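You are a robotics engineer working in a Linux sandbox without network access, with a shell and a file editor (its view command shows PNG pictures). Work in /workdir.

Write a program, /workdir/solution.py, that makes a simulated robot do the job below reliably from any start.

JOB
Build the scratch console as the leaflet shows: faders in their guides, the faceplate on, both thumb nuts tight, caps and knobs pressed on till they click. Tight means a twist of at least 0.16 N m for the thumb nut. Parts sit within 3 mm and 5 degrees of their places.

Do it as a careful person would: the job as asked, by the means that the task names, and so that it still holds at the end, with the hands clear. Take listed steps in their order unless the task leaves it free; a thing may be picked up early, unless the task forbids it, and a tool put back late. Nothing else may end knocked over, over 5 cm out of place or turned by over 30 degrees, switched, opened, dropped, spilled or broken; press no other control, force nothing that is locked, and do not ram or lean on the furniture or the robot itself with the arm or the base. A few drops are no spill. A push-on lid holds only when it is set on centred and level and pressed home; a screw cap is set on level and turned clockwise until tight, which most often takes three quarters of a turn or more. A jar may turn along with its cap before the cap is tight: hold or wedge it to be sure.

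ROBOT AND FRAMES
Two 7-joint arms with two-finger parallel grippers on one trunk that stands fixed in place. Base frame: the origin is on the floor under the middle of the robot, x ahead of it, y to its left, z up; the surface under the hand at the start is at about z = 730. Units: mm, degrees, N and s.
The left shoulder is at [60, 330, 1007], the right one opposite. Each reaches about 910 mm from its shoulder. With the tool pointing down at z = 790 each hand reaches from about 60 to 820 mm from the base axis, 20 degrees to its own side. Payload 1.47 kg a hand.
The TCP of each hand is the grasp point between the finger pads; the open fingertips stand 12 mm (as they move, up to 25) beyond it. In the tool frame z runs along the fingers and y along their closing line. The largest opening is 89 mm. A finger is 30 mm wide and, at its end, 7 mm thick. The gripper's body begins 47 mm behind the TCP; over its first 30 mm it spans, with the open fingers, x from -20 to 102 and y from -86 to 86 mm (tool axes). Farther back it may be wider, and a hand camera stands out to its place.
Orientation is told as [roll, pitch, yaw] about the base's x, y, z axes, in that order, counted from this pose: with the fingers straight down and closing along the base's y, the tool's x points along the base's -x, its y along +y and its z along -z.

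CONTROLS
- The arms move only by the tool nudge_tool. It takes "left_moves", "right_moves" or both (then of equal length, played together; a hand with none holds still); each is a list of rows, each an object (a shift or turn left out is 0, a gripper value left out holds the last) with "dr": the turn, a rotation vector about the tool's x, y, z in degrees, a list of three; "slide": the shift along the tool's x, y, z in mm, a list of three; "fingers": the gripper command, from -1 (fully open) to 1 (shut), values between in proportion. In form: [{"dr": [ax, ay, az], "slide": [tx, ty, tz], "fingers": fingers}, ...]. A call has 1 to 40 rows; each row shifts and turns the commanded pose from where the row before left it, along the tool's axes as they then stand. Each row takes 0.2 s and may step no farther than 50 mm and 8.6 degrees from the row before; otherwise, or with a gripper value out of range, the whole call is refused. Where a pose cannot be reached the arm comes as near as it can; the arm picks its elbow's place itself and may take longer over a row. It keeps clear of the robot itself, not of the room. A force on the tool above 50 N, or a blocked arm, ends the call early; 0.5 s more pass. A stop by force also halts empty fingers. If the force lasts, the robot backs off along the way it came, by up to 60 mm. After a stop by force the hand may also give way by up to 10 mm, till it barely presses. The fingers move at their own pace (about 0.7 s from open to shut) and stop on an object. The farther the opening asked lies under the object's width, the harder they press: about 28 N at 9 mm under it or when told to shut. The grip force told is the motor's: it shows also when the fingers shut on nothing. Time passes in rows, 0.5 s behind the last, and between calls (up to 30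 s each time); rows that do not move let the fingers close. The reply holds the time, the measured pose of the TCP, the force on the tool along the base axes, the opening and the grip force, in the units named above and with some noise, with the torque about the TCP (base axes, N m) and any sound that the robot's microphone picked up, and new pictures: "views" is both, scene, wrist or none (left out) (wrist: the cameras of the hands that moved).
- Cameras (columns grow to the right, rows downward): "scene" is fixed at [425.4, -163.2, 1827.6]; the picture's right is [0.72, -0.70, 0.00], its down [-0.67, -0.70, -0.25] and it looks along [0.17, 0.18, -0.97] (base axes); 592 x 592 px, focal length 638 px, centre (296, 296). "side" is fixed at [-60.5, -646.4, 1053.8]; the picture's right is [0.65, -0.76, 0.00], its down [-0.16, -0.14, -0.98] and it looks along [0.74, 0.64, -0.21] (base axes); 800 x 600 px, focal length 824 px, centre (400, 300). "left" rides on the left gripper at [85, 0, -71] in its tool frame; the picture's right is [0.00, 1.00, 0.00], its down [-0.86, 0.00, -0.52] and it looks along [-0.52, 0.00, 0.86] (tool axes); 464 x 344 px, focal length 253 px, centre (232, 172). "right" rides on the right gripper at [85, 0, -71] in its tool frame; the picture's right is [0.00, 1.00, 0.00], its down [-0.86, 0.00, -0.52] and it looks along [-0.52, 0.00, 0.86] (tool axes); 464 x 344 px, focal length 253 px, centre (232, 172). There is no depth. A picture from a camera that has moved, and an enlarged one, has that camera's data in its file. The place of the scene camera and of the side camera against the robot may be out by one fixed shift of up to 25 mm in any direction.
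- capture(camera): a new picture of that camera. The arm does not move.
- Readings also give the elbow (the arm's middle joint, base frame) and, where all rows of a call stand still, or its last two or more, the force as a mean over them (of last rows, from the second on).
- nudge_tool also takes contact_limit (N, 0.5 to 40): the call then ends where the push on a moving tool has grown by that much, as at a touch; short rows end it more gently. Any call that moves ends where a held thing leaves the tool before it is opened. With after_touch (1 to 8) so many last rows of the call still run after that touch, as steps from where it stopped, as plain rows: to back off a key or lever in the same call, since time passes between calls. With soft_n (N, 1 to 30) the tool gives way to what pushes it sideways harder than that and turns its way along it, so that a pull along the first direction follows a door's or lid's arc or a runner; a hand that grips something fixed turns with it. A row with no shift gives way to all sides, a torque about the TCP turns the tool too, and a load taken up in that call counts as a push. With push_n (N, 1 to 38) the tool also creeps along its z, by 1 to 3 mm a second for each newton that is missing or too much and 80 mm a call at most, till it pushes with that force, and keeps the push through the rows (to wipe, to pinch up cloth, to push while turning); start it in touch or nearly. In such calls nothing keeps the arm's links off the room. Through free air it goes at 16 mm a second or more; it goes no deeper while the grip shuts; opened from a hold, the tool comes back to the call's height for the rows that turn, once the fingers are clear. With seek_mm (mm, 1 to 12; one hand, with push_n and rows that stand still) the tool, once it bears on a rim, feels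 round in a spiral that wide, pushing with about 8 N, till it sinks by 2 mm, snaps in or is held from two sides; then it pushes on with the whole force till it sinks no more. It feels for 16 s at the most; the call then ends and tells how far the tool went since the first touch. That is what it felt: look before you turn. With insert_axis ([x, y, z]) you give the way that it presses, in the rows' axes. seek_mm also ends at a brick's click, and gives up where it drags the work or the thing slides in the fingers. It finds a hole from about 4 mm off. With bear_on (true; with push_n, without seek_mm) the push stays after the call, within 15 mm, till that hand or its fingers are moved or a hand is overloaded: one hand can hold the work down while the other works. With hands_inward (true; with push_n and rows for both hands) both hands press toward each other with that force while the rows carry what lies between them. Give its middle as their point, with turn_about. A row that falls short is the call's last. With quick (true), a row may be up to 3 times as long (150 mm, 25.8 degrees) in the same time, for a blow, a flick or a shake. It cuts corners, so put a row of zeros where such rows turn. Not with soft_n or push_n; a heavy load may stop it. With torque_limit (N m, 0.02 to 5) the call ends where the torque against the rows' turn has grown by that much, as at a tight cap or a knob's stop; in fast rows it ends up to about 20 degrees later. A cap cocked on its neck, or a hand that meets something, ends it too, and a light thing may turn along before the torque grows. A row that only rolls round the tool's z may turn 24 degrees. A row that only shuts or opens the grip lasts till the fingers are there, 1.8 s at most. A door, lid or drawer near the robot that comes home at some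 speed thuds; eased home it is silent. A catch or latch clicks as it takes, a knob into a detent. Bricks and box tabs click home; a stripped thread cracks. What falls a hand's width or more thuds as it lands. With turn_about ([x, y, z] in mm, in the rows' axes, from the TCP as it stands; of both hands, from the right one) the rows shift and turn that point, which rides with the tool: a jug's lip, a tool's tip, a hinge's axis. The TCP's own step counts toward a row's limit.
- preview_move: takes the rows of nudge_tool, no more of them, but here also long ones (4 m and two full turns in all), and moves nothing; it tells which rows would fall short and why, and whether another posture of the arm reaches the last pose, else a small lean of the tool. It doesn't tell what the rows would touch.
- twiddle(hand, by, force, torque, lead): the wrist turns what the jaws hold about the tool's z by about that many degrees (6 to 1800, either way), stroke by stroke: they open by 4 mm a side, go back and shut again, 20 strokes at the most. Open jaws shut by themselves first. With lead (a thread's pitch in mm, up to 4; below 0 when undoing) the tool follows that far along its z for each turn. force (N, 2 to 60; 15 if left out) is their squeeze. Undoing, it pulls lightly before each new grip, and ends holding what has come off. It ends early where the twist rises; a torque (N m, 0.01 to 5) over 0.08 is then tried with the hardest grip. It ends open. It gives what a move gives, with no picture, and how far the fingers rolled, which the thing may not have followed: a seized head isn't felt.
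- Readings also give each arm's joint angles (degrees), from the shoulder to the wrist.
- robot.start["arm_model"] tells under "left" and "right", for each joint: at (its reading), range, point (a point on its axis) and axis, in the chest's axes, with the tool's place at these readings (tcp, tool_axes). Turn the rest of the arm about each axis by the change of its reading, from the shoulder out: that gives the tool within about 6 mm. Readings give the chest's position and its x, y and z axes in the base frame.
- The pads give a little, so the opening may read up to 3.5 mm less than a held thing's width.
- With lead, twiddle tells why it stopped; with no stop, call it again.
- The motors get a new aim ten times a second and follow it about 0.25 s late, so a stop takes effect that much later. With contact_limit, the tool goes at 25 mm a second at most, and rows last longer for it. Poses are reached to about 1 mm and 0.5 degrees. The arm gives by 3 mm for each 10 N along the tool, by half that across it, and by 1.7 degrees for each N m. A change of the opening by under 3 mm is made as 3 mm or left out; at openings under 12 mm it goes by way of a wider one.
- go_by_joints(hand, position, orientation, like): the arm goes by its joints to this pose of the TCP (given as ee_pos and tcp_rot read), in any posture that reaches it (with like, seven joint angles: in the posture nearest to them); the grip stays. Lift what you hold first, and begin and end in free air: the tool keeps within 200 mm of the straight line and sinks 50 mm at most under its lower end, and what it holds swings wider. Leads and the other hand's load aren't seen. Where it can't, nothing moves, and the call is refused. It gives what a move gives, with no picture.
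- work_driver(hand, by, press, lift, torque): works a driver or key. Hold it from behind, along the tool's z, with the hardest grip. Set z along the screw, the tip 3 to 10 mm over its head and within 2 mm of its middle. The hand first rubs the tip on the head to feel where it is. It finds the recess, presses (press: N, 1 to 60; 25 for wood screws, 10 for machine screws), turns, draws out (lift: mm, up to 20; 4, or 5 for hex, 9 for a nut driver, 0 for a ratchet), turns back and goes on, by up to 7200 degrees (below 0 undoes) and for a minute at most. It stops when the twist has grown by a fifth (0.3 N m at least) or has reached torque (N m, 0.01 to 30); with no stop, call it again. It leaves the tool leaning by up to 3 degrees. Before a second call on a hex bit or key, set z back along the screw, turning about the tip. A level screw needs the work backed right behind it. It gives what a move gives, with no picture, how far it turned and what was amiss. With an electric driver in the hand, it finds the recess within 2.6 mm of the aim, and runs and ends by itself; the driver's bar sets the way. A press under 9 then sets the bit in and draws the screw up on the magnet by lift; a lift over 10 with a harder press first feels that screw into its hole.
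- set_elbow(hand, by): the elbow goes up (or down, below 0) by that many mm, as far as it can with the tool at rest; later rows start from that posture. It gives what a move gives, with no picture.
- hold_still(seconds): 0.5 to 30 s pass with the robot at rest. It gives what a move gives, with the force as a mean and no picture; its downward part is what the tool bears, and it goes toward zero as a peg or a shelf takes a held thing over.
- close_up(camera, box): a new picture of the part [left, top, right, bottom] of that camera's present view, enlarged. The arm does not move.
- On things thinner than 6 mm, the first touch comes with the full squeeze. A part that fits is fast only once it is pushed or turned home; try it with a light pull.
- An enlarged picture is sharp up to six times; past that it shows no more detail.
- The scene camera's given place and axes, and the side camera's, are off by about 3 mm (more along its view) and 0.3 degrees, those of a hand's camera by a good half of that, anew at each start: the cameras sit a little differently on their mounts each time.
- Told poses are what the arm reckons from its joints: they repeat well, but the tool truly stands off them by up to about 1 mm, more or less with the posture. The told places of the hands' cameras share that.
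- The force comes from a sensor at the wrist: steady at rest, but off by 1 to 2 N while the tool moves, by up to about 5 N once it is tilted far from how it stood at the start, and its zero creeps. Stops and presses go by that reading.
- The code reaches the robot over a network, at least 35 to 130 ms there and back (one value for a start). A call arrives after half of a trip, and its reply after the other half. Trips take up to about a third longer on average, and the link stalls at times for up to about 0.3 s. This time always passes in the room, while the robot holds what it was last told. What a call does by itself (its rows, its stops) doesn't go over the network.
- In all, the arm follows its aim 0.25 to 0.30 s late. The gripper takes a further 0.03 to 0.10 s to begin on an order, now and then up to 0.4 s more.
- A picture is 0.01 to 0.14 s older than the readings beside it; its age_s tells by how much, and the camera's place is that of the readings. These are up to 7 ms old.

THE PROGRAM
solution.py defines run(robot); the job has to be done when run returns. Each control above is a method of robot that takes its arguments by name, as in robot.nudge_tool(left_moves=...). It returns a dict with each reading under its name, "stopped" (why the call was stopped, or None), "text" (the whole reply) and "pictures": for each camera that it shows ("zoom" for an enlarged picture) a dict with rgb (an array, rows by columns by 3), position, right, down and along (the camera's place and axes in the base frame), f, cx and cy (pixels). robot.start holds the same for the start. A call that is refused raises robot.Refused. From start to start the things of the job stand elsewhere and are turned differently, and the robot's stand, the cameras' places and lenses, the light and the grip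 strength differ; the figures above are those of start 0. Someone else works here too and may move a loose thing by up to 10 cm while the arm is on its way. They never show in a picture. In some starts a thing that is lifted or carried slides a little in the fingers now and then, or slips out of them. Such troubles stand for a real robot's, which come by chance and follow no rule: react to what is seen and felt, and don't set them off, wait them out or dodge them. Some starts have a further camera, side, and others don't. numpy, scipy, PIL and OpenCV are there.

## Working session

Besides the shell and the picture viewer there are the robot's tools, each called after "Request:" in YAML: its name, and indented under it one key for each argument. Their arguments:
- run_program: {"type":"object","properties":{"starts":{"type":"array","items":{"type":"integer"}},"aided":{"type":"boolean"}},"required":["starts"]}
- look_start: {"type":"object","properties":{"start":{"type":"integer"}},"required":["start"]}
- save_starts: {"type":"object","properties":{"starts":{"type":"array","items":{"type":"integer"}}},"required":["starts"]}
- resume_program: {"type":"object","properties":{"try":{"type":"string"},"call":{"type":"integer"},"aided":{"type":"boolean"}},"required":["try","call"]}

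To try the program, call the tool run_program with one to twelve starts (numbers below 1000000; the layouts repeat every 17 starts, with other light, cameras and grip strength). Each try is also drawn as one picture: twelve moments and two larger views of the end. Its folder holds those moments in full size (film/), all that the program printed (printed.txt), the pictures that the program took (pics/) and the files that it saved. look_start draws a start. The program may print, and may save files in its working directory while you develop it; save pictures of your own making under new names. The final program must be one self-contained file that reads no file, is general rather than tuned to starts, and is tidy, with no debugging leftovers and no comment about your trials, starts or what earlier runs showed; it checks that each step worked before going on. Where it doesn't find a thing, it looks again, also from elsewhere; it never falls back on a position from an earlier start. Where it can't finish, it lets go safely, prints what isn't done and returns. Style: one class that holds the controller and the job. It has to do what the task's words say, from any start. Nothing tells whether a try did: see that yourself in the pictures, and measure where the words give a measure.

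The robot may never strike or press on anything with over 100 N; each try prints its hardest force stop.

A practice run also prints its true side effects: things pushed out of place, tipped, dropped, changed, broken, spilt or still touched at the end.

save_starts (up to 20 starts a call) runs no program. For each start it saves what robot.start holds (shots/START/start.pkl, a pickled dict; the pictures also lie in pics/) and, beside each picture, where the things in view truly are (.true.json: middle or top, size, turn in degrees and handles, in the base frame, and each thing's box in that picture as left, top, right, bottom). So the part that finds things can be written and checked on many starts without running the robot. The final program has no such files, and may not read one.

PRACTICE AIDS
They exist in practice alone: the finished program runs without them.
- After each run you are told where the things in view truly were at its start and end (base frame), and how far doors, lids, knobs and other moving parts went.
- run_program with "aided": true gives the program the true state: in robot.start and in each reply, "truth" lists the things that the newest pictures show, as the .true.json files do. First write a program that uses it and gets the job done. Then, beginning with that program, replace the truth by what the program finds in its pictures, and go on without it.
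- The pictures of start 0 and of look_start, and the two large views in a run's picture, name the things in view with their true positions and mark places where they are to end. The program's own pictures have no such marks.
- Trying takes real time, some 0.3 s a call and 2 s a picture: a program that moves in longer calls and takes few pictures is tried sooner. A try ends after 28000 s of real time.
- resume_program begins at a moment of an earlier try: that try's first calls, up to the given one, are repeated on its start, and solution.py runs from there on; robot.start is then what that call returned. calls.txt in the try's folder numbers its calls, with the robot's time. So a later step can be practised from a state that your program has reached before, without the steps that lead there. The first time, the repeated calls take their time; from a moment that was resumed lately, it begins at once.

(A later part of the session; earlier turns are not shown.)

```bash
cd /workdir && sed -n 1,500p src/c_console.py
```

```text
# ------------------------------------------------------------------------------------ the robot

def camera_pose(picture):
    T = np.eye(4)
    T[:3] = np.transpose([picture[key] for key in ('right', 'down', 'along', 'position')])
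    return T


def middle(part):
    return apply(part.T, SHAPES[part.kind][0].centre)


def underside(part):
    return apply(part.T, SKINS[part.kind])[:, 2].min()


def upright(part):
    return part.T[2, 2] > 0.8


def lying(part):
    return abs(part.T[2, 2]) < 0.6


class Console:
    """Moves the arms, keeps a map of the table, and builds the console step by step.

    A step that goes wrong raises RuntimeError; the hand is then freed and the step begun anew.
    """

    def __init__(self, robot):
        self.robot, self.now, self.heard = robot, dict(robot.start), ''
        self.hand, self.mount, self.wood, self.calibrated = 'right', {}, {}, set()
        for hand in ('left', 'right'):
            self.mount[hand] = inv(self.tool(hand)) @ camera_pose(robot.start['pictures'][hand])
        self.chest = pose(*robot.start['chest position'])
        self.chest[:3, :3] = np.transpose(robot.start['chest axes'])
        self.table, self.room = None, []        # the table's outline, and what stands fixed
        self.console = self.home = None         # where the chassis is, and where it was found
        self.pieces = list(SHAPES['chassis'])   # the console as far as it is built
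        self.parts, self.puzzles = [], []       # loose parts, and spots where something else lies
        self.held, self.begun, self.done = None, False, []

    # ---- readings and plain moves

    def command(self, control, **arguments):
        reply = getattr(self.robot, control)(**arguments)
        self.now.update(reply)
        self.heard += ' '.join(line for line in reply['text'].splitlines() if 'heard:' in line)
        return reply

    def read(self, name):
        return self.now[f'{self.hand}_{name}']

    def tool(self, hand=None):
        roll, pitch, yaw = self.now[f'{hand or self.hand}_tcp_rot']
        return (pose(*self.now[f'{hand or self.hand}_ee_pos'], yaw) @ turn(y=pitch) @ turn(x=roll)
                @ turn(y=180))

    def nudge(self, rows, **options):
        """Plays the rows; tells whether they ended early at a touch that was asked for."""
        for first in range(0, len(rows), 40):
            moves = {f'{self.hand}_moves': rows[first:first + 40]}
            stopped = self.command('nudge_tool', **moves, **options)['stopped']
            if stopped and ('as was asked' in stopped or 'seek_mm' in options
                            and 'left the tool' not in stopped and 'limit' not in stopped):
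                return True
            if stopped:
                raise RuntimeError(stopped)
        return False

    def follow(self, poses, aim=None, **options):
        """Moves through poses; `aim` is the commanded pose, where a load holds the tool off it."""
        steps = [inv(a) @ b for a, b in zip([self.tool() if aim is None else aim] + poses, poses)]
        rows = [{'slide': T[:3, 3].tolist(), 'dr': turn_vector(T).tolist()} for T in steps]
        return self.nudge(rows + [{}, {}], **options)

    def line(self, goal, step=40.0):
        """Poses on the straight way from the tool to a goal."""
        start = self.tool()
        count = int(max(distance(start, goal) / step, angle_between(start, goal) / 8)) + 1
        shift, twist = goal[:3, 3] - start[:3, 3], turn_vector(inv(start) @ goal)
        return [pose(*shift * t) @ start @ turn(*twist * t)
                for t in np.arange(1, count + 1) / count]

    def feel(self, goal, step=5.0, force=4.0):
        """Goes straight to a goal; tells whether something was touched on the way."""
        return self.follow(self.line(goal, step), contact_limit=force)

    def rise(self, by):
        self.follow(self.line(raised(self.tool(), by), 20))

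    def grip(self, opening):
        self.nudge([{'fingers': float(np.clip(1 - 2 * opening / FULL_OPENING, -1, 1))}, {}])

    # ---- reach and room

    def shoulder(self, hand=None):
        return apply(self.chest, self.robot.start['arm_model'][hand or self.hand]['point'][0])

    def polar(self, point, hand=None):
        """The level distance and the bearing of a point from the shoulder."""
        offset = point - self.shoulder(hand)
        return np.hypot(*offset[:2]), bearing(offset)

    def twist(self, tool, hand=None):
        """How far the camera is turned from pointing away from the shoulder."""
        return wrap(heading_of(tool) - self.polar(apply(tool, (0, 0, -WRIST)), hand)[1])

    def posture(self, tool, hand=None):
        """Joint angles for a pose, well clear of the arm's limits, or None."""
        model = self.robot.start['arm_model'][hand or self.hand]
        radius, azimuth = self.polar(apply(tool, (0, 0, -WRIST)), hand)
        if not 230 < radius < REACH + 20:
            return None
        side = np.sign(model['axis'][0][2])
        joints = solve_arm(model, inv(self.chest) @ tool,
                           [side * azimuth, 30, 0, 90, 0, 60, -side * self.twist(tool, hand)])
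        if joints is None or not (40 < joints[3] < 160 and abs(joints[4]) < 125
                                  and joints[5] > 15 and abs(joints[6]) < 158):
            return None
        return joints

    def reaches(self, tool, hand=None):
        return self.posture(tool, hand) is not None

    def obstacles(self, without=None):
        things = self.room + [(p.T, SHAPES[p.kind]) for p in self.parts if p is not without]
        return things + ([] if self.console is None else [(self.console, self.pieces)])

    def room_for(self, tool, opening, without=None):
        return clearance(apply(tool, gripper_skin(round(opening))), self.obstacles(without))

    def room_with_load(self, tool):
        room = self.room_for(tool, self.read('opening'))
        if self.held:
            load = apply(tool @ self.held.hold, SKINS[self.held.kind])
            room = clearance(load, self.obstacles(), room)
        return room

    def on_table(self, point, margin=0.0):
        return cv2.pointPolygonTest(self.table, (float(point[0]), float(point[1])), True) > margin

    # ---- long moves

    def arc(self, start, goal, tuck):
        """Poses that swing the wrist round the shoulder, drawn in by `tuck` half way."""
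        ends = [np.r_[self.polar(apply(T, (0, 0, -WRIST))), T[2, 3], self.twist(T),
                      turn_vector(inv(tool_pose((0, 0, 0), heading_of(T))) @ T)]
                for T in (start, goal)]

        def at(t):
            radius, azimuth, z, twist, *tilt = ends[0] + t * (ends[1] - ends[0])
            T = tool_pose((0, 0, z), azimuth + twist) @ turn(*tilt)
            wrist = self.shoulder() + (radius - tuck * np.sin(np.pi * t)) * unit(azimuth)
            T[:2, 3] = wrist[:2] + WRIST * T[:2, 2]
            return T

        fine = [at(t) for t in np.linspace(0, 1, 13)]
        pace = max(max(distance(a, b) / 36, angle_between(a, b) / 7.5)
                   for a, b in zip(fine, fine[1:]))
        return [at(t) for t in np.linspace(0, 1, int(12 * pace) + 2)]

    def route(self, goal):
        """The lowest way across to above a goal that keeps well clear of everything."""
        start, best, best_room = self.tool(), None, 8.0
        lowest = min(start[2, 3], goal[2, 3])
        for tuck, level in itertools.product((0, 90), np.arange(lowest, TABLE + 380, 20)):
            ends = [raised(T, max(level - T[2, 3], 0)) for T in (start, goal)]
            poses, room = self.arc(*ends, tuck), 22.0
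            for T in poses[::-1]:
                room = min(room, self.room_with_load(T)) if room > best_room else room
            if room > best_room and self.reaches(poses[-1]):
                best, best_room = poses, room
            if best_room >= 22:
                break
        if best is None:
            raise RuntimeError('no clear way for the hand')
        return best

    def swing(self, goal):
        """Goes by the joints, through free air, into the usual posture at a pose."""
        joints = self.posture(goal)
        if joints is None:
            raise RuntimeError('a pose is out of reach')
        angles = Rotation.from_matrix((goal @ turn(y=180))[:3, :3]).as_euler('xyz', degrees=True)
        self.command('go_by_joints', hand=self.hand, position=goal[:3, 3].tolist(),
                     orientation=angles.tolist(), like=joints.tolist())

    def reset_posture(self):
        tool = self.tool()
        self.rise(max(TABLE + 220 - tool[2, 3], 0))
        azimuth = self.polar(tool[:3, 3])[1]
        point = self.shoulder() + 480 * unit(azimuth)
        self.swing(tool_pose(np.r_[point[:2], TABLE + 260], azimuth))

    def travel(self, goal):
        for attempt in range(2):
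            if attempt or abs(self.read('joint angles')[2]) > 55 and not self.held:
                self.reset_posture()
            poses = self.route(goal)
            poses = self.line(poses[0], 25) + poses[1:]
            drop = poses[-1][2, 3] - goal[2, 3]
            self.follow(poses + [raised(goal, z) for z in np.arange(0, drop - 1, 25)[::-1]])
            if distance(self.tool(), goal) < 5 and angle_between(self.tool(), goal) < 2.5:
                return
        raise RuntimeError('the hand did not get to its goal')

    def parking(self):
        shoulder = self.shoulder()
        point = shoulder + 400 * unit(20 * np.sign(shoulder[1]))
        return tool_pose(np.r_[point[:2], TABLE + 270], bearing(point - shoulder))

    def use(self, hand):
        if hand != self.hand:
            self.travel(self.parking())
            self.hand = hand

    # ---- looking

    def view(self, point=None, size=0.0):
        """A picture from the hand's camera; with a point, of `size` mm round it."""
        tool, wide = self.tool(), self.robot.start['pictures'][self.hand]
        camera = tool @ self.mount[self.hand]
        if point is None:
            picture = self.command('capture', camera=self.hand)['pictures'][self.hand]
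        else:
            local = apply(inv(camera), point)
            frame = np.array(wide['rgb'].shape[1::-1])
            half = frame / 2 * np.clip(size * wide['f'] / max(local[2], 1) / frame[1], 1 / 6, 1)
            centre = np.clip((wide['cx'], wide['cy']) + wide['f'] * local[:2] / max(local[2], 1),
                             half, frame - half)
            box = np.r_[centre - half, centre + half].round().astype(int).tolist()
            picture = self.command('close_up', camera=self.hand, box=box)['pictures']['zoom']
        screens = [(tool, gripper_shape(self.read('opening')))]
        if self.held:
            screens.append((tool @ self.held.hold, SHAPES[self.held.kind]))
        return make_view(picture['rgb'], camera, picture['f'], picture['cx'], picture['cy'],
                         screens)

    def view_of(self, kind, T):
        """A close view of a part, of which the console may hide some."""
        main = SHAPES[kind][0]
        view = self.view(apply(T, main.centre), 2 * np.linalg.norm(main.half) + 35)
        view.screens.append((self.console, self.pieces))
        return view

    def aim(self, point, offsets):
        """Brings the camera to one of the offsets from a point, facing it; tells if it could."""
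        options = []
        for offset, twist, lean in itertools.product(offsets, range(-120, 121, 30), (0, 15, 30, 45)):
            tool = tool_pose((0, 0, 0), self.polar(point)[1] + twist, lean)
            camera = tool @ self.mount[self.hand]
            tool[:3, 3] = point + offset - camera[:3, 3]
            across, down, depth = -np.asarray(offset) @ camera[:3, :3]
            if abs(across) < 0.55 * depth and -0.45 * depth < down < 0.1 * depth:
                options.append((np.hypot(across, down) / depth + abs(twist) / 300, tool))
        for _, tool in sorted(options, key=lambda option: option[0]):
            if self.reaches(tool) and self.room_with_load(tool) > 20:
                self.travel(tool)
                return True
        return False

    def look_down(self, x, y, height=400):
        """A wide view from above a spot on the table, or None where the arm can't get there."""
        if self.read('opening') > 30 and not self.held:
            self.grip(20)
        spot = np.array([x, y, TABLE])
        outward = unit(self.polar(spot)[1])
        if not any(self.aim(spot, [height * (outward * slope + (0, 0, 1))])
                   for slope in (0, 0.25, -0.25, 0.55)):
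            return None
        view = self.view()
        self.wood.setdefault(self.hand, wood_tone(view))
        return view

    def views_round(self, point):
        """Wide views of a point from above and from three sides."""
        radius, azimuth = self.polar(point)
        point = point - max(radius - 580, 0) * unit(azimuth)
        self.grip(20)
        views = [self.view() for side, slope in ((100, 130), (0, 0), (0, 130), (-100, 130))
                 if self.aim(point, [slope * unit(azimuth + side) + (0, 0, 220)])]
        if len(views) < 2:
            raise RuntimeError('a spot could not be seen from two sides')
        return views

    def notice(self, view):
        """Brings the map of loose parts up to date with a wide view."""
        view.wood = is_wood(tones(view) - self.wood[self.hand])
        fixed = view.screened | silhouette(view, self.room[1:] + [(self.console, self.pieces)], 5.0)
        for part in self.parts:
            shape = silhouette(view, [(part.T, SHAPES[part.kind])])
            if (in_picture(view, project(view, middle(part))) and (shape & ~fixed).sum() > 40
                    and view.wood[shape & ~fixed].mean() > 0.55):
                self.forget(part)
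        tried = []
        while True:
            known = fixed | silhouette(view, [(p.T, SHAPES[p.kind]) for p in self.parts], 5.0)
            fresh = [patch for patch in patches(view, ~view.wood & ~known)
                     if self.worth_a_look(view, patch)
                     and all(np.linalg.norm(patch.centre - spot) > 6 for spot in tried)]
            if not fresh:
                return
            patch = max(fresh, key=lambda patch: patch.area)
            tried.append(patch.centre)
            if patch.area > 20000:
                kinds, radius, closer = ['faceplate'], 70, view
            else:
                kinds = [k for k in SMALL_KINDS if patch.area > 700 or not k.endswith('fader')]
                radius = max(14, patch.radius - 10)
                closer = self.view(patch.centre + (0, 0, 10), 2 * patch.radius + 50)
            part = recognise(closer, self.wood[self.hand], kinds, patch.centre, radius)
            if part:
                self.enter(part)
            elif all(np.linalg.norm(patch.centre - spot) > 40 for spot in self.puzzles):
                self.puzzles.append(patch.centre)

    def worth_a_look(self, view, patch):
        slant = np.linalg.norm(patch.centre[:2] - view.T[:2, 3]) / (view.T[2, 3] - TABLE)
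        if patch.area > 20000:
            return (self.missing('faceplate') and patch.area < 90000 and slant < 1
                    and (self.hand == 'left' or self.table is not None))
        return (patch.whole and 150 < patch.area < 7000 and patch.radius < 90 and slant < 0.9
                and (self.table is None or self.on_table(patch.centre)))

    def enter(self, part):
        """Puts a part on the map in place of any that would overlap it."""
        points, part.sure = apply(part.T, SKINS[part.kind]), False
        self.parts = [p for p in self.parts if clearance(points, [(p.T, SHAPES[p.kind])]) > -2
                      and np.linalg.norm(middle(p) - middle(part)) > 10] + [part]

    def forget(self, part):
        self.parts = [p for p in self.parts if p is not part]

    def known(self, kind):
        return [part for part in self.parts if part.kind == kind]

    def missing(self, kind):
        needed = sum(step.kind == kind for step in STEPS[len(self.done):])
        return len(self.known(kind)) + bool(self.held and self.held.kind == kind) < needed

    def plate_on(self):
        return any(step.kind == 'faceplate' for step in self.done)

    def fit_console(self, view):
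        """Corrects the console's pose from a view; tells whether it is about where it was."""
        view.screens += [(p.T, SHAPES[p.kind]) for p in self.parts]
        fit = fit_pose([view], self.pieces, self.console, (10, 10, 1, 0, 0, 5),
                       np.geomspace(7, 0.7 * grain(view, self.console), 6))
        if fit.merit > 20:
            self.console = fit.T
        return fit.merit > 20

    def find_console(self):
        """Looks for the console where it was last, then all over the table."""
        spots = [(620, 0), (600, -250), (500, 150), (420, -100)]
        for spot in ([] if self.console is None else [self.console[:2, 3]]) + spots:
            view = self.look_down(*spot)
            if view is None:
                continue
            board = largest(opened(is_board(tones(view) - self.wood[self.hand]), 3))
            centre, radius = np.r_[spot, TABLE], 150
            if board.sum() > 4000:
                centre = on_level(view, np.argwhere(board).mean(0)[::-1], TABLE + BOARD)
                centre[2], radius = TABLE, 90
            fit = locate(view, self.pieces, RESTS['chassis'], centre, radius)[0]
            if fit.share > 0.55 and fit.merit > 80:
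                self.console = fit.T
                return
        raise RuntimeError('the chassis was not found')

    def calibrate(self):
        """Finds how the camera sits on the hand, from views of the console from several sides."""
        views = self.views_round(self.console[:3, 3] + (0, 0, RIM))
        T, seat = refine(views, self.pieces, self.console, (10, 10, 0.7, 0, 0, 5),
                         np.geomspace(8, 0.7, 8), mount=(3, 3, 3, 0.4, 0.4, 0.4))
        if support(views, self.pieces, T)[0] < 0.55:
            self.find_console()
            raise RuntimeError('the console is not where it was')
        self.console, self.mount[self.hand] = T, self.mount[self.hand] @ seat
        self.calibrated.add(self.hand)

    def survey(self):
        """Maps the table, the leaflet, the console and the loose parts."""
        for self.hand in ('left', 'right'):
            self.swing(self.parking())
        self.find_console()
        self.home, views = self.console, []
        for hand, spot in (('left', (580, 340)), ('right', (430, 30)), ('right', (740, 30)),
                           ('right', (740, -340)), ('right', (430, -340))):
            self.use(hand)
            view = self.look_down(*spot)
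            if view:
                self.notice(view)
                views.append(view)
        self.table, self.room = map_room(views, self.obstacles(), self.console[0, 3] + 130)

    def study(self, kind, centre, spots, levels):
        """Seeks a part that may lie tilted near the spots, in views from several sides."""
        views, pieces = self.views_round(centre), SHAPES[kind]
        guesses, size = [], np.linalg.norm(pieces[0].half)
        for view in views:
            view.screens.append((self.console, self.pieces))
        for spot, level in itertools.product(spots, levels):
            point = np.r_[spot[:2], TABLE + level]
            clear = [view for view in views if in_picture(view, project(view, point), 40)
                     and not hidden(point[None], view.T[:3, 3], view.screens[:1], 10.0)[0]]
            if clear:
                view = min(clear, key=lambda view: np.linalg.norm(view.T[:2, 3] - point[:2]))
                guesses += [(fit, view) for fit in locate(view, pieces, RESTS[kind], point, 55)[:3]]
        guesses.sort(key=lambda guess: -guess[0].merit)
        likely = (fit for fit, view in guesses
                  if has_colours_of(kind, view, self.wood[self.hand], fit.T))
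        fits = [fit_pose(views, pieces, fit.T, (10, 10, 10, 15, 15, 15),
                         np.geomspace(2 + size / 6, 0.7, 10)) for fit in itertools.islice(likely, 16)]
        best = max(fits, key=lambda fit: fit.merit, default=None)
        if best and best.share > 0.6:
            self.enter(SimpleNamespace(kind=kind, T=best.T))

    def searches(self, kind):
        """Looks for a kind of part in one way after another, pausing after each."""
        if kind == 'faceplate':
            height, spots = 400, [(560, 340), (450, 200), (700, 250), (650, 500), (420, 450)]
            levels = (15, RIM, SHAFT_TOP)
        else:
            height, spots = 320, list(itertools.product((380, 590, 790), (-420, -170, 80)))
            levels = (DECK,) if self.plate_on() else (BOARD, GUIDE, RIM)
        here, self.puzzles = self.tool()[:2, 3], []
        for spot in [here] + sorted(spots, key=lambda spot: np.linalg.norm(spot - here)):
            view = self.look_down(*spot, height)
            if view:
                self.notice(view)
            yield
            if spot is here:
                tiles = list(itertools.product((-85, 0, 85), (-65, 0, 65), [0]))
                self.study(kind, apply(self.console, (0, 0, RIM)), apply(self.console, tiles), levels)
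                yield
        for spot in self.puzzles[:4]:
            self.study(kind, spot, [spot], (0, 10))
            yield

    def find(self, kind):
        """The nearest loose part of a kind; if any is missing, that is looked for first."""
        if self.missing(kind):
            for _ in self.searches(kind):
                if not self.missing(kind):
                    break
        if not self.known(kind):
            raise RuntimeError(f'no {kind} was found')
        return min(self.known(kind), key=lambda part: self.polar(middle(part))[0]
                   - 1000 * (underside(part) > TABLE + 20))

    def inspect(self, part):
        """Looks closely at a part; tells whether it lies about as the map had it."""
        self.notice(self.view())
        if not any(p is part for p in self.parts):
            return False
        before, view = middle(part), self.view_of(part.kind, part.T)
        kept = fit_level(view, SHAPES[part.kind], part.T, 4)
        found = recognise(view, self.wood[self.hand], [part.kind],
                          np.r_[before[:2], underside(part)], 15)
        if kept.share > 0.6 and (not found or found.merit < 1.05 * kept.merit + 4):
            found = kept
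        if not found:
            self.forget(part)
            return False
        same = found.T[:3, 2] @ part.T[:3, 2] > 0.98
        sight = (view.T[:3, 3] - before) / np.linalg.norm(view.T[:3, 3] - before)
        part.T, part.sure = found.T, part.sure and same or abs(sight @ found.T[:3, 2]) > 0.35
        return found is kept and np.linalg.norm(middle(part) - before) < 6

    # ---- planning grasps

    def closing_lines(self, T, handle):
        """The headings from which a handle can be gripped, each with the width across it."""
        if handle.corner == handle.half[0] and abs(T[2, 2]) > 0.8:
            azimuth = self.polar(T[:3, 3])[1]
            return [(azimuth + twist, 2 * handle.corner) for twist in range(-120, 121, 20)]
        return [(bearing(axis) + side, 2 * half) for axis, half in zip(T[:3, :3].T, handle.half)
                for side in (90, -90) if abs(axis[2]) < 0.5 and half < 40]

    def grasps(self, part, leans, heights, allowed=None):
        """The grasps of a part that are in reach and have room, the soundest first.

        `heights` are those of the fingers' lowest corner over the part's underside. A part that
        lies tilted is taken as if it were level, and the hand is tilted with it.
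        """
        tilt = inv(levelling(part.T, middle(part)))
        T, options = inv(tilt) @ part.T, []
        floor = apply(T, SKINS[part.kind])[:, 2].min()
        for handle in HANDLES[part.kind]:
            centre = apply(T, handle.centre)
            flat = np.maximum(handle.half - (handle.corner, handle.corner, 0), 2)
            spots = apply(T, handle.centre + flat * np.array(
                list(itertools.product(np.linspace(-0.9, 0.9, 7), repeat=3))))
            for (heading, width), lean, height, shift in itertools.product(
                    self.closing_lines(T, handle), leans, heights, (0, 3, 7, -3, -7)):
```

```bash
cd /workdir && sed -n 500,971p src/c_console.py
```

```text
                    self.closing_lines(T, handle), leans, heights, (0, 3, 7, -3, -7)):
                end = centre + shift * unit(heading)
                end[2] = floor + height + 15 * abs(np.sin(np.radians(lean)))
                tool = tool_pose(end, heading, lean) @ pose(z=-fingertip(width))
                x, _, z = ((spots - end) @ tool[:3, :3]).T
                contact = np.mean((abs(x) < 15) & (z < 0) & (z > -35)) * max(np.ptp(x) / 30, 1)
                if contact > 0.22:
                    cost = (abs(lean) / 40 + abs(self.twist(tool)) / 150 + abs(shift) / 15
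                            - contact + (width < 8) + (width > 70) / 2)
                    options.append((cost, (round(heading), lean), SimpleNamespace(
                        tool=tilt @ tool, up=tilt[:3, 2], width=width, hold=inv(tool) @ T)))
        own = [p for p in SHAPES[part.kind] if p.half[2] > 0.5]
        reached = {}
        for _, way, grasp in sorted(options, key=lambda option: option[0]):
            if not reached.get(way, True) or allowed and not allowed(grasp):
                continue
            reached[way] = reached.get(way) or (self.reaches(grasp.tool)
                                                and self.reaches(raised(grasp.tool, 50)))
            for spare in (14, 8) if reached[way] else ():
                grasp.opening = min(grasp.width + spare, FULL_OPENING)
                fingers = apply(grasp.tool, gripper_skin(round(grasp.width + 2)))
                if (self.room_for(grasp.tool, grasp.opening, part) >= MARGIN + (spare > 8)
                        and clearance(fingers, [(part.T, own)]) > 0.4):
                    yield grasp
                    break

    def placing(self, step, hold):
        """The part's pose in the console that leaves the hand most room, or None."""
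        period = RESTS[step.kind][0][1] or 15
        best, best_score = None, -np.inf
        for yaw in range(0, 360, period):
            place = step.place @ pose(yaw=yaw)
            tool = self.console @ place @ inv(hold)
            if abs(self.twist(tool)) < 160:
                room = self.room_for(tool, 2 * HANDLES[step.kind][0].half[1] + 8)
                score = min(room, 4.0) - abs(self.twist(tool)) / 60
                if room > 0 and score > best_score and self.reaches(tool):
                    best, best_score = place, score
        return best

    def fitting_grasp(self, part, step):
        """A grasp from straight above with which an upright part can be put in its place."""
        handle = HANDLES[part.kind][0]
        height = 12.8 if part.kind.endswith('fader') else 5.5

        def allowed(grasp):
            centred = abs(apply(grasp.hold, handle.centre)[0]) < (8 if handle.half[0] > 30 else 1)
            return (centred and grasp.width == 2 * handle.half[1]
                    and (part.kind != 'faceplate' or self.placing(step, grasp.hold) is not None))

        return next(self.grasps(part, [0], [height], allowed), None) if upright(part) else None

    def righting_grasp(self, part):
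        """A steeply leaning grasp; leaning back by a right angle then stands the part up."""
        def allowed(grasp):
            return (grasp.tool @ turn(y=-90) @ grasp.hold)[2, 2] > part.T[2, 2] + 0.5

        return None if upright(part) else next(self.grasps(part, [60], [1.5], allowed), None)

    def free_spots(self, near, size, without, avoid):
        """Spots on the table with room for a part, the handiest first."""
        spots = [np.array([x, y, TABLE]) for x in range(280, 800, 25) for y in range(-600, 620, 25)]
        spots = [s for s in spots if 400 < self.polar(s)[0] < 620 and self.on_table(s, size + 70)
                 and (s[1] - self.console[1, 3]) * np.sign(self.shoulder()[1]) > -100]
        things = self.obstacles(without)[1:] + list(avoid)
        rooms = [clearance(s[None] + (0, 0, 10), things, size + 100) - size for s in spots]
        costs = [np.linalg.norm(s - near) / 4 + abs(self.polar(s)[0] - 520) / 4 - room
                 for s, room in zip(spots, rooms)]
        return [spots[i] for i in np.argsort(costs) if rooms[i] > 20]

    def setting_down(self, part, hold, tool, width, avoid=()):
        """The tool's pose that sets a held part on a free spot, leaning as `tool` does, or None.

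        It is turned so that the next grasp there, to stand it up or to fit it, has room.
        """
        size = np.linalg.norm(SHAPES[part.kind][0].half[:2])
        tool = levelling(tool @ hold, tool[:3, 3]) @ tool
        rest = set_on_level(part.kind, pose(*-(tool @ hold)[:3, 3]) @ tool @ hold)
        drop = TABLE + GRAZE + 0.3 - apply(pose(z=TABLE) @ rest @ inv(hold),
                                           gripper_skin(round(width)))[:, 2].min()
        fallback = None
        for spot in self.free_spots(middle(part), size, part, avoid)[:30:2]:
            azimuth = self.polar(spot)[1]
            twists = sorted(range(-120, 121, 30), key=lambda t: abs(t - self.twist(tool)))
            for twist in twists:
                T = pose(*spot, azimuth + twist - heading_of(tool)) @ rest
                goal = raised(T, max(drop, 0)) @ inv(hold)
                if (self.room_for(goal, min(width + 14, FULL_OPENING), part) < MARGIN
                        or not self.reaches(goal) or not self.reaches(raised(goal, 60))):
                    continue
                fallback = goal if fallback is None else fallback
                if self.has_next_grasp(part, T):
                    return goal
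        return fallback

    def has_next_grasp(self, part, T):
        before, part.T = part.T, T
        handy = (self.room_for(tool_pose(middle(part) + (0, 0, 20), bearing(T[:3, 0])), 60, part) > 4
                 if upright(part) else self.righting_grasp(part) is not None)
        part.T = before
        return handy

    def moving_plan(self, part, avoid=()):
        """A grasp and a place to set the part down: stood up if it can be, else just handier."""
        righting = self.righting_grasp(part) if part.sure or not lying(part) else None
        plain = self.grasps(part, (0, 15, 30, 45, -15, -30), (2.0, 6.0, 12.8, 26.0))
        for grasp in itertools.chain([righting] if righting else [], itertools.islice(plain, 4)):
            tool = grasp.tool @ turn(y=-90) if grasp is righting else grasp.tool
            goal = self.setting_down(part, grasp.hold, tool, grasp.width, avoid)
            if goal is not None:
                return grasp, goal
        raise RuntimeError(f'the {part.kind} cannot be gripped where it lies')

    # ---- handling parts

    def pick(self, part, grasp):
        """Grips a part; tells False, with nothing touched, if it does not lie as planned for."""
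        self.grip(grasp.opening)
        self.travel(pose(*50 * grasp.up) @ grasp.tool)
        before = part.T
        if not self.inspect(part):
            return False
        if SHAPES[part.kind][0].corner == SHAPES[part.kind][0].half[0] and not lying(part):
            part.T = pose(*(part.T - before)[:3, 3]) @ before
        goal = part.T @ inv(grasp.hold)
        if self.room_for(goal, grasp.opening, part) < MARGIN - 1.5:
            return False
        if (self.feel(pose(*8 * grasp.up) @ goal)
                or self.feel(goal, 3) and distance(self.tool(), goal) > 2.5):
            raise RuntimeError(f'the fingers met something on the way to the {part.kind}')
        self.grip(0)
        x, _, z = (inv(self.tool()) @ part.T - grasp.hold)[:3, 3]
        part.hold, part.width = pose(x, 0, z) @ grasp.hold, grasp.width
        self.forget(part)
        self.held = part
        self.check_grip()
        return True

    def gripping(self):
        width = self.held.width
        return max(width - 4, 1) < self.read('opening') < width + 3

    def check_grip(self):
        if not self.gripping():
            raise RuntimeError(f'the {self.held.kind} is not between the fingers')

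    def check_hold(self):
        """Sees how the held part sits in the fingers; gives how far it has slid and tipped."""
        self.check_grip()
        part, tool, pieces = self.held, self.tool(), SHAPES[self.held.kind]
        centre = apply(part.hold, HANDLES[part.kind][0].centre)
        view = self.view(apply(tool, centre), 2.4 * np.linalg.norm(pieces[0].half) + 25)
        view.screens.pop()
        best = None
        for slide, tip in ((0, 0), (4, 0), (0, 12), (0, -12), (8, 0), (4, 25), (4, -25)):
            T = tool @ pose(*centre + (0, 0, slide)) @ turn(y=tip) @ pose(*-centre) @ part.hold
            for play in (0.5, 6):
                fit = fit_pose([view], pieces, T, (1, 0.2, 3, 0.2, play, 0.3),
                               (3, 2, 1.2, 0.8, 0.6, 0.5), tool[:3, :3])
                best = fit if best is None or fit.share > best.share + 0.06 else best
        before, part.hold = part.hold, inv(tool) @ best.T
        return distance(before, part.hold), angle_between(before, part.hold)

    def put_down(self, goal):
        part = self.held
        self.travel(raised(goal, 25))
        self.check_grip()
        if not self.feel(raised(goal, 4)):
            self.feel(goal, 2, 3)
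        self.release(min(part.width + 14, FULL_OPENING))
        part.T = self.tool() @ part.hold
        part.T = levelling(part.T, middle(part)) @ part.T
        part.T = raised(part.T, TABLE - underside(part))
        self.parts.append(part)
        self.rise(50)

    def release(self, opening):
        self.held = None
        self.grip(opening)

    def move_aside(self, part, avoid=()):
        grasp, goal = self.moving_plan(part, avoid)
        if self.pick(part, grasp):
            self.put_down(goal @ grasp.hold @ inv(part.hold))

    def fetch(self, step):
        """Takes the part for a step from straight above, first standing it up if need be."""
        for _ in range(12):
            part = self.find(step.kind)
            grasp = self.fitting_grasp(part, step)
            if grasp:
                if self.pick(part, grasp):
                    return
                continue
            ends = [side * 95 * part.T[:3, 2] + (0, 0, 150) for side in (1, -1)]
            if lying(part) and not part.sure and self.aim(middle(part), ends):
                self.inspect(part)
            else:
                self.move_aside(part)
        raise RuntimeError(f'the {step.kind} could not be taken')

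    # ---- moving the console

    def strain(self, console):
        """How far the places in a console lie outside the reach of the hand that fills them."""
        radii = [self.polar(apply(console, step.place[:3, 3]), self.hand_for(step))[0]
                 for step in STEPS[len(self.done):]]
        return max(max(radii) - REACH, 330 - min(radii), 0)

    def lane(self, shift):
        x, y, _ = shift @ self.console[:3, :3] / 2
        return self.console, [piece('block', x, y, 125 + abs(x), 100 + abs(y), 3, SHAFT_TOP)]

    def in_lane(self, shift):
        return [part for part in self.parts
                if clearance(apply(part.T, SKINS[part.kind]), [self.lane(shift)]) < 12]

    def bring_within_reach(self):
        """Draws the console nearer, with its lane cleared first, till all places can be reached."""
        def cost(shift):
            goal = pose(*shift) @ self.console
            corners = apply(goal, list(itertools.product((-125, 125), (-100, 100), [0])))
            if (not all(self.on_table(corner, 20) for corner in corners)
                    or clearance(apply(goal, SKINS['chassis']), self.room[1:]) < 20):
                return np.inf
            return (10 * self.strain(goal) + np.linalg.norm(shift)
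                    + sum(900 if p.kind == 'faceplate' else 100 for p in self.in_lane(shift)))

        for _ in range(10):
            if self.strain(self.console) < 8:
                return
            shift = min((length * unit(bearing(self.console[:3, 0]) + side) for side, length in
                         itertools.product(range(0, 360, 90), range(20, 261, 15))), key=cost)
            in_lane = self.in_lane(shift)
            self.use('left' if in_lane and in_lane[0].kind == 'faceplate' else 'right')
            if in_lane:
                self.move_aside(in_lane[0], [self.lane(shift)])
            else:
                self.haul(shift)
        raise RuntimeError('the console could not be brought within reach')

    def haul(self, shift):
        """Slides the console by its leading wall or, with the faceplate on, by the meter."""
        side = round(bearing(shift @ self.console[:3, :3]) / 90) * 90
        if self.plate_on():
            point, width = np.array([0, 0, DECK + 4]), 30 if side % 180 else 68
        else:
            point, width = unit(side) * (123.5, 98.5, 0) + (0, 0, GUIDE), 3
        holds = [tool_pose(point + (0, 0, fingertip(width)), side + quarter) for quarter in (90, -90)]
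        options = [(hand, hold) for hand in ('right', 'left') for hold in holds
                   if all(self.reaches(pose(*way) @ self.console @ hold, hand)
                          for way in ((0, 0, 50), shift, shift + (0, 0, 50)))]
        if not options:
            raise RuntimeError('the console is out of reach')
        hand, hold = options[0]
        self.use(hand)
        self.grip(width + 14)
        self.travel(raised(self.console @ hold, 50))
        view = self.view()
        if not self.fit_console(view):
            return self.find_console()
        self.notice(view)
        if self.in_lane(shift):
            return
        if self.feel(self.console @ hold):
            raise RuntimeError('the fingers met something on the way to the console')
        self.grip(0)
        start = self.tool()
        if abs(self.read('opening') - width) < 4 and not self.feel(pose(*shift) @ start, 5, 32):
            self.follow([self.tool()], pose(*shift) @ start)
        self.console = pose(*(self.tool() - start)[:2, 3]) @ self.console
        self.grip(width + 14)
        self.rise(50)
        if not self.fit_console(self.view()):
            self.find_console()

    def put_console_back(self):
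        for _ in range(3):
            shift = (self.home - self.console)[:3, 3] * (1, 1, 0)
            if np.linalg.norm(shift) < 25:
                return
            self.haul(shift)

    # ---- fitting parts

    @staticmethod
    def hand_for(step):
        return 'left' if step.kind == 'faceplate' else 'right'

    def height(self, step):
        """How far the held part stands above its seat."""
        return (self.tool() @ self.held.hold - self.console @ step.place)[2, 3]

    def present(self, step):
        """Brings the held part to just above its place, checking on both when it is near."""
        place = self.placing(step, self.held.hold)
        if place is None:
            raise RuntimeError(f'the place of the {step.kind} is out of reach')

        def above(height):
            return raised(self.console @ place, height) @ inv(self.held.hold)

        self.travel(above(SHAFT_TOP + 28 - place[2, 3]))
        if step.kind != 'faceplate' and not self.fit_console(self.view()):
            self.find_console()
            raise RuntimeError('the console was moved')
        slid, tipped = self.check_hold()
        if slid > 6 or tipped > 8:
            raise RuntimeError(f'the {step.kind} slid in the fingers')
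        self.begun, self.heard = True, ''
        if self.feel(above(step.travel + 10)) or self.feel(above(step.travel + 3), 3):
            raise RuntimeError(f'the {step.kind} met something above its place')
        self.feel(above(-1), 1.5, 3)

    def enter_place(self, step):
        """Feels the held part into its guide, or onto its stud, lever or shaft."""
        entered = step.travel - 0.8 if step.kind == 'thumb nut' else 5.0 if self.plate_on() else 2.0
        for _ in range(3):
            if self.height(step) > entered:
                self.nudge([{}] * 10, push_n=8, seek_mm=4)
        self.check_grip()
        if self.height(step) > entered:
            raise RuntimeError(f'the {step.kind} did not go in')

    def clicked(self):
        return 'snap' in self.heard or 'click' in self.heard

    def press(self, force):
        """Pushes down up to a force or a click, giving way sideways, then takes the load off."""
        aim, rest = self.tool(), np.array(self.read('ft_force'))
        for _ in range(20):
            push = self.read('ft_force') - rest
            if push[2] > force or self.plate_on() and self.clicked():
                break
            goal = pose(*0.35 * push[:2], -2.0) @ aim
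            self.follow([goal], aim)
            aim = goal
        self.follow([self.tool()], aim)

    def press_with_fingertips(self, step):
        top = self.console @ step.place @ pose(z=SKINS[step.kind][:, 2].max())
        goal = tool_pose(top[:3, 3] + (0, 0, fingertip(0)), heading_of(self.tool()))
        self.grip(0)
        self.travel(raised(goal, 20))
        if self.feel(raised(goal, -2), 2):
            self.press(34)
        self.rise(20)
        self.grip(36)
        self.rise(15)

    def tighten(self):
        self.held = None
        for _ in range(4):
            stopped = self.command('twiddle', hand=self.hand, by=1080, force=15, torque=0.22,
                                   lead=1)['stopped']
            if stopped and 'torque asked for' in stopped:
                return
            if stopped:
                break
        raise RuntimeError('the thumb nut did not come tight')

    def sitting(self, step, heights):
        """The part that the camera shows at about one of these heights in a step's place."""
        place = self.console @ step.place
        view = self.view_of(step.kind, place)
        fit = max((fit_pose([view], SHAPES[step.kind], raised(place, height),
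                            (0.7, 0.7, 3, 2, 2, 2), (3, 2, 1.2, 0.8, 0.6)) for height in heights),
                  key=lambda fit: fit.share)
        if fit.share > 0.6 and has_colours_of(step.kind, view, self.wood[self.hand], fit.T):
            return SimpleNamespace(kind=step.kind, T=fit.T, sure=True)
        return None

    def resume(self, step):
        """Grips a part again that an earlier attempt has left in its place; tells if it did."""
        point = apply(self.console, step.place[:3, 3])
        self.grip(36)
        if not self.aim(point, [90 * unit(side) + (0, 0, 170) for side in range(0, 360, 45)]):
            return False
        part = self.sitting(step, np.linspace(0, step.travel, 4))
        grasp = part and self.fitting_grasp(part, step)
        if grasp:
            self.enter(part)
        return bool(grasp) and self.pick(part, grasp)

    def fit(self, step):
        self.use(self.hand_for(step))
        if not (self.begun and self.resume(step)):
            self.prepare(step)
            self.fetch(step)
            self.present(step)
        self.enter_place(step)
        opening, clicks = self.held.width + 8, step.kind.endswith(('cap', 'knob'))
        if step.kind == 'thumb nut':
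            self.tighten()
        else:
            self.press(0.7 * self.read('finger_force') if clicks else 5)
        self.release(opening)
        self.rise(45)
        if clicks and not self.clicked():
            self.press_with_fingertips(step)
        if clicks and not self.clicked():
            raise RuntimeError(f'the {step.kind} did not click')
        part, place = self.sitting(step, [0]), self.console @ step.place
        if not part or distance(part.T, place) > 2.8 or angle_between(part.T, place) > 4.5:
            raise RuntimeError(f'the {step.kind} does not sit in its place')
        self.pieces += step.pieces
        self.done.append(step)
        self.begun = False

    def prepare(self, step):
        """Sees to it that the console is within reach and the step's hand knows its camera."""
        self.bring_within_reach()
        self.use(self.hand_for(step))
        if self.hand not in self.calibrated:
            self.calibrate()

    def take_stock(self):
        """Finds every part before anything is moved."""
        if 'right' not in self.calibrated:
            self.calibrate()
        for step in STEPS:
            if self.missing(step.kind):
                self.use(self.hand_for(step))
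                self.find(step.kind)

    # ---- the job

    def recover(self):
        """Frees the hand after a mishap: what it still holds goes back on the table."""
        if not (self.held and self.gripping()):
            self.release(self.read('opening') + 8 * (self.read('finger_force') > 3))
        if self.room_with_load(self.tool()) < 20:
            self.rise(40)
        if self.held:
            part = self.held
            self.check_hold()
            part.T = self.tool() @ part.hold
            goal = self.setting_down(part, part.hold, self.tool(), part.width)
            if goal is None:
                raise RuntimeError(f'there is no room to set the {part.kind} down')
            self.put_down(goal)

    def attempt(self, action, *arguments):
        """Runs a step, again after each mishap; gives the last mishap if it never works."""
        trouble = None
        for _ in range(6):
            try:
                if trouble:
                    self.recover()
                action(*arguments)
                return None
            except (RuntimeError, self.robot.Refused) as error:
                trouble = str(error)
        return trouble

    def build(self):
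        trouble = self.attempt(self.survey) or self.attempt(self.take_stock)
        for step in STEPS:
            trouble = trouble or self.attempt(self.fit, step)
        if trouble:
            self.attempt(self.recover)
            print(f'Stopped: {trouble}. Not fitted:',
                  ', '.join(step.kind for step in STEPS[len(self.done):]))
        elif self.attempt(self.put_console_back):
            print('The console is built, but could not be slid back to where it stood.')
        else:
            print('The console is built.')
        self.attempt(self.travel, self.parking())


def run(robot):
    Console(robot).build()
```

```bash
cd /workdir && ls runs/014_start14; tail -60 runs/014_start14/log.txt | cut -c1-220
```

```text
calls.txt
film
film.png
log.txt
pics
printed.txt
solution.py
views.pkl
      support (view223) <558.2 -16.0 730.8 x-4> 0.88 1490
    fit_console -> True 
    check_hold -> (0.54,0.29) 
    support (view224) <632.6 -68.6 844.6 x-18> 0.90 131
    feel <632.8 -69.0 857.5 x-17> -> False @<632.8 -69.5 856.8 x-18> F[ 0.  -0.2 -0.1] o20.3 t1588
    feel <632.8 -69.0 850.5 x-17> 3 -> False @<632.9 -69.0 850.7 x-18> F[ 0.   0.  -0.3] o20.3 t1590
    feel <632.8 -69.0 831.5 x-17> 1.50 3 -> True @<633.4 -69.2 841.6 x-18> F[ 1.5  0.5 -1.3] o20.3 t1592
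  enter_place filter knob 
    height -> 9.11 
    >> call 704 ['the right tool went since the first touch: [0.4, 0.3, 0.0]', 'stopped in row 10 (right hand): it sank and bears again, or is held from two sides; the commanded pose is now '] @<634.0 -68.3 833.5 x-18> F
    height -> 1.00 
    height -> 1.00 
    height -> 1.00 
  >> call 705 [] @<634.0 -68.4 833.4 x-18> F[-1.3 -1.4  3. ] o20.3 t1602
  >> call 706 [] @<634.1 -68.4 833.4 x-18> F[-2.9 -2.2  6.2] o20.3 t1603
  >> call 707 [] @<634.0 -68.4 833.3 x-18> F[-2.8 -2.5  8.4] o20.3 t1604
  >> call 708 [] @<634.0 -68.5 833.3 x-18> F[-3.7 -2.1 10.9] o20.3 t1605
  >> call 709 [] @<633.8 -68.5 833.2 x-18> F[-1.2 -2.1 12.5] o20.3 t1606
  >> call 710 [] @<633.8 -68.6 833.1 x-18> F[-1.7 -1.5 14.8] o20.3 t1608
  >> call 711 ['heard: snap'] @<633.8 -68.9 831.8 x-18> F[-3.1 -2.1 17.2] o20.3 t1609
  >> call 712 [] @<633.8 -68.9 831.8 x-18> F[-0.5 -0.6  2.2] o20.3 t1610
  grip 28.80 -> None @<634.4 -69.2 831.6 x-18> F[ 0.  -0.1 -0.5] o28.8 t1611
  sitting filter knob (0) 
    support (view225) <634.1 -68.8 801.3 x-4> 0.94 193
  sitting -> filter knob<634.1 -68.8 801.3 x-4> 
put_console_back 
  haul [120.   18.5   0. ] 
    grip 82 -> None @<634.6 -68.8 876.2 x-18> F[ 0.1 -0.3 -0.4] o82.4 t1614
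    travel <558.2 -16.0 871.9 x86> @<558.0 -15.8 872.3 x86> F[-0.2 -0.3  0.1] o82.4 t1618 [ 16  29  20  95 -12  57 -47]
      support (view226) <558.7 -15.6 730.7 x-3> 0.88 1665
    fit_console -> True 
    feel <558.7 -15.6 821.8 x87> -> False @<559.4 -16.1 821.8 x87> F[-0.1 -0.2 -0.3] o82.4 t1622
    grip 0 -> None @<558.9 -16.0 822.1 x86> F[-0.2 -0.3  2.7] o68.0 t1624
    feel <678.9 2.5 822.1 x86> 5 32 -> True @<568.4 -11.4 819.0 x86> F[11.1  8.  -0.6] o68.0 t1625
    grip 82 -> None @<568.4 -11.4 819.0 x86> F[-0.5 -0.4 -0.5] o81.5 t1627
      support (view227) <567.7 -12.4 730.7 x-3> 0.91 1671
    fit_console -> True 
  haul [110.5  14.9   0. ] 
    grip 82 -> None @<564.2 -13.0 869.2 x87 t2> F[-0.2 -0.3 -0.5] o81.5 t1630
    travel <567.7 -12.4 871.8 x87> @<568.2 -12.5 872.6 x86> F[-0.6 -0.1 -0.4] o81.5 t1631 [ 16  31  20  92 -12  59 -47]
      support (view228) <567.8 -12.5 730.8 x-3> 0.91 1675
    fit_console -> True 
    feel <567.8 -12.5 821.8 x87> -> False @<568.3 -12.5 821.1 x87> F[-0.4 -0.2 -0.5] o81.5 t1635
    grip 0 -> None @<568.1 -12.4 821.3 x87> F[-1.1  0.4 -0.2] o68.0 t1637
    feel <678.6 2.5 821.3 x86> 5 32 -> True @<572.3 -9.8 819.5 x86> F[6.9 5.4 0.1] o68.0 t1638
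    grip 82 -> None @<572.3 -9.8 819.4 x86> F[-0.3 -0.4 -0.1] o81.5 t1640
      support (view229) <571.6 -11.0 730.5 x-3> 0.92 1665
    fit_console -> True 
  haul [106.5  13.5   0. ] 
    grip 82 -> None @<569.7 -11.8 871.4 x87> F[-0.3  0.3 -0.5] o81.5 t1643
    travel <571.6 -11.0 871.6 x87> @<571.9 -11.2 871.5 x87> F[ 0.2  0.2 -0.1] o81.5 t1644 [ 16  32  20  91 -12  59 -48]
      support (view230) <571.8 -11.1 730.7 x-3> 0.92 1657
    fit_console -> True 
    feel <571.8 -11.1 821.8 x87> -> False @<571.2 -11.0 821.5 x87> F[-0.5 -0.2  0. ] o81.5 t1648
    grip 0 -> None @<571.9 -11.0 821.8 x86> F[-1.3 -0.1  0. ] o68.0 t1649
    feel <678.4 2.5 821.8 x86> 5 32 -> True @<574.8 -9.5 820.4 x87> F[ 7.2  4.7 -0.1] o68.0 t1650
    grip 82 -> None @<574.8 -9.5 820.2 x87> F[ 0.2 -0.2 -0.1] o81.5 t1652
      support (view231) <574.4 -10.2 730.7 x-3> 0.93 1667
    fit_console -> True 
travel <435.9 -466.8 1000.0 x-20> @<437.5 -467.4 1000.4 x-20> F[-0.5  0.  -0.1] o81.5 t1659 [-14 -14  -5 126  -1  68   1]
```

```bash
cd /workdir && grep -n '!!' runs/014_start9/log.txt | cut -c1-260; grep -n 'fit thumb\|tighten\|^fit ' runs/014_start9/log.txt
```

```text
591:      !! reset_posture RuntimeError('stopped in row 6 (right hand): the held thing left the tool; the commanded pose is now the measured one') @<474.4 30.1 950.6 x35> F[-0.1  0.4  0. ] o0.0 t759 [22.3, 16.9, 21.1, 99.5, -6.4, 64.9, 10.0]
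648:      !! reset_posture RuntimeError('stopped in row 6 (right hand): the held thing left the tool; the commanded pose is now the measured one') @<475.2 31.0 953.0 x36> F[0.1 0.1 0.4] o0.0 t797 [31.6, 16.0, 10.5, 99.3, -2.8, 64.8, 6.3]
705:      !! reset_posture RuntimeError('stopped in row 6 (right hand): the held thing left the tool; the commanded pose is now the measured one') @<476.2 31.1 952.7 x39> F[0.  0.3 0.4] o0.0 t835 [40.3, 15.8, 0.7, 99.4, -0.3, 64.4, 2.5]
762:      !! reset_posture RuntimeError('stopped in row 6 (right hand): the held thing left the tool; the commanded pose is now the measured one') @<475.7 30.9 950.1 x35> F[ 0.   0.5 -0.1] o0.0 t873 [48.9, 16.3, -9.0, 99.2, 2.9, 64.7, 3.6]
819:      !! reset_posture RuntimeError('stopped in row 6 (right hand): the held thing left the tool; the commanded pose is now the measured one') @<475.3 30.2 954.2 x37> F[0.  0.4 0.4] o0.0 t912 [58.3, 16.2, -19.8, 99.7, 6.2, 64.5, -0.7]
882:        !! travel RuntimeError('stopped in row 6 (right hand): the held thing left the tool; the commanded pose is now the measured one') @<527.9 -33.0 979.5 x32 t21> F[-0.2  0.5  0.1] o0.0 t953 [49.7, 2.3, -17.5, 119.5, 1.6, 37.5, -0.3]
275:fit channel fader 
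313:fit channel fader 
351:fit crossfader 
388:fit faceplate 
433:fit thumb nut 
531:  tighten 
539:fit thumb nut 
594:fit thumb nut 
651:fit thumb nut 
708:fit thumb nut 
765:fit thumb nut 
822:fit thumb nut 
```

```bash
cd /workdir && grep -n -A14 'haul' runs/014_start14/log.txt | head -40 | cut -c1-200; tail -30 runs/014_start14/calls.txt | cut -c1-300
```

```text
122:  haul [-125.    -0.5    0. ] 
123-    grip 17 -> None @<477.7 -396.5 946.7 x-9 t30> F[0.1 0.4 0. ] o16.7 t141
124-    travel <556.4 0.1 859.2 x-90> @<556.5 0.5 859.7 x-90> F[ 0.7  0.  -0.5] o16.7 t146 [ 40  30  -7  94   5  56 121]
125-      support (view37) <680.6 0.6 730.2 x0> 0.89 1303
126-    fit_console -> True 
127-    feel <557.1 -0.1 809.1 x-90> -> False @<557.9 -0.5 809.3 x-90> F[ 0.1  0.1 -0.3] o16.7 t149
128-    grip 0 -> None @<556.5 -0.6 809.1 x-90> F[-2.6 -0.6  0.7] o2.9 t151
129-    feel <431.5 -1.1 809.1 x-90> 5 32 -> False @<444.7 -3.4 814.3 x-91> F[15.7 -1.3  2. ] o3.2 t157
130-    grip 17 -> None @<444.7 -3.4 814.3 x-91> F[ 0.  -0.1 -0.2] o16.7 t160
131-      support (view38) <569.0 -3.7 730.2 x-0> 0.87 1378
132-    fit_console -> True 
133:  haul [-20.    0.2   0. ] 
134-    grip 17 -> None @<445.8 -3.7 864.7 x-91 t2> F[ 0.  -0.2 -0.1] o16.7 t162
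135-    travel <445.5 -2.7 859.0 x-90> @<445.0 -2.9 858.3 x-90> F[0.4 0.2 0. ] o16.7 t164 [ 47  14  -7 118   3  48 129]
136-      support (view39) <568.9 -3.8 730.1 x-1> 0.87 1217
137-    fit_console -> True 
138-    feel <445.4 -2.7 809.0 x-91> -> False @<445.6 -2.9 809.8 x-90> F[ 0.1 -0.2  0. ] o16.7 t167
139-    grip 0 -> None @<445.2 -2.9 809.9 x-91> F[-1.3 -0.1  0.3] o3.2 t168
140-    feel <425.2 -2.7 809.9 x-91> 5 32 -> False @<433.9 -4.3 810.6 x-91> F[13.3  0.6  0. ] o3.2 t170
141-    grip 17 -> None @<433.9 -4.4 810.6 x-91> F[ 0.6  0.2 -0.1] o16.7 t173
142-      support (view40) <558.2 -5.0 729.8 x-0> 0.91 1319
143-    fit_console -> True 
144-  fetch channel fader 
145-    find -> channel fader<632.8 -178.3 730.6 x85> 0.96/188 
146-    fitting_grasp -> grasp(<632.8 -178.3 768.5 x85> w23 o37) 
147-    pick channel fader<632.8 -178.3 730.6 x85> 0.96/188 grasp(<632.8 -178.3 768.5 x85> w23 o37) 
--
1289:  haul [120.   18.5   0. ] 
1290-    grip 82 -> None @<634.6 -68.8 876.2 x-18> F[ 0.1 -0.3 -0.4] o82.4 t1614
1291-    travel <558.2 -16.0 871.9 x86> @<558.0 -15.8 872.3 x86> F[-0.2 -0.3  0.1] o82.4 t1618 [ 16  29  20  95 -12  57 -47]
1292-      support (view226) <558.7 -15.6 730.7 x-3> 0.88 1665
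1293-    fit_console -> True 
1294-    feel <558.7 -15.6 821.8 x87> -> False @<559.4 -16.1 821.8 x87> F[-0.1 -0.2 -0.3] o82.4 t1622
1295-    grip 0 -> None @<558.9 -16.0 822.1 x86> F[-0.2 -0.3  2.7] o68.0 t1624
1296-    feel <678.9 2.5 822.1 x86> 5 32 -> True @<568.4 -11.4 819.0 x86> F[11.1  8.  -0.6] o68.0 t1625
1297-    grip 82 -> None @<568.4 -11.4 819.0 x86> F[-0.5 -0.4 -0.5] o81.5 t1627
1298-      support (view227) <567.7 -12.4 730.7 x-3> 0.91 1671
1299-    fit_console -> True 
1300:  haul [110.5  14.9   0. ] 
1301-    grip 82 -> None @<564.2 -13.0 869.2 x87 t2> F[-0.2 -0.3 -0.5] o81.5 t1630
714 1612.8 s nudge_tool
715 1612.8 s close_up
716 1614.3 s nudge_tool
717 1618.4 s nudge_tool
718 1618.5 s capture
719 1622.0 s nudge_tool
720 1623.5 s nudge_tool
721 1625.3 s nudge_tool
722 1626.9 s nudge_tool
723 1628.5 s nudge_tool
724 1628.6 s capture
725 1629.8 s nudge_tool
726 1631.3 s nudge_tool
727 1631.3 s capture
728 1634.8 s nudge_tool
729 1636.8 s nudge_tool
730 1638.3 s nudge_tool
731 1639.9 s nudge_tool
732 1641.5 s nudge_tool
733 1641.5 s capture
734 1642.8 s nudge_tool
735 1644.2 s nudge_tool
736 1644.3 s capture
737 1647.6 s nudge_tool
738 1649.0 s nudge_tool
739 1650.5 s nudge_tool
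740 1652.5 s nudge_tool
741 1654.2 s nudge_tool
742 1654.2 s capture
743 1659.1 s nudge_tool
```

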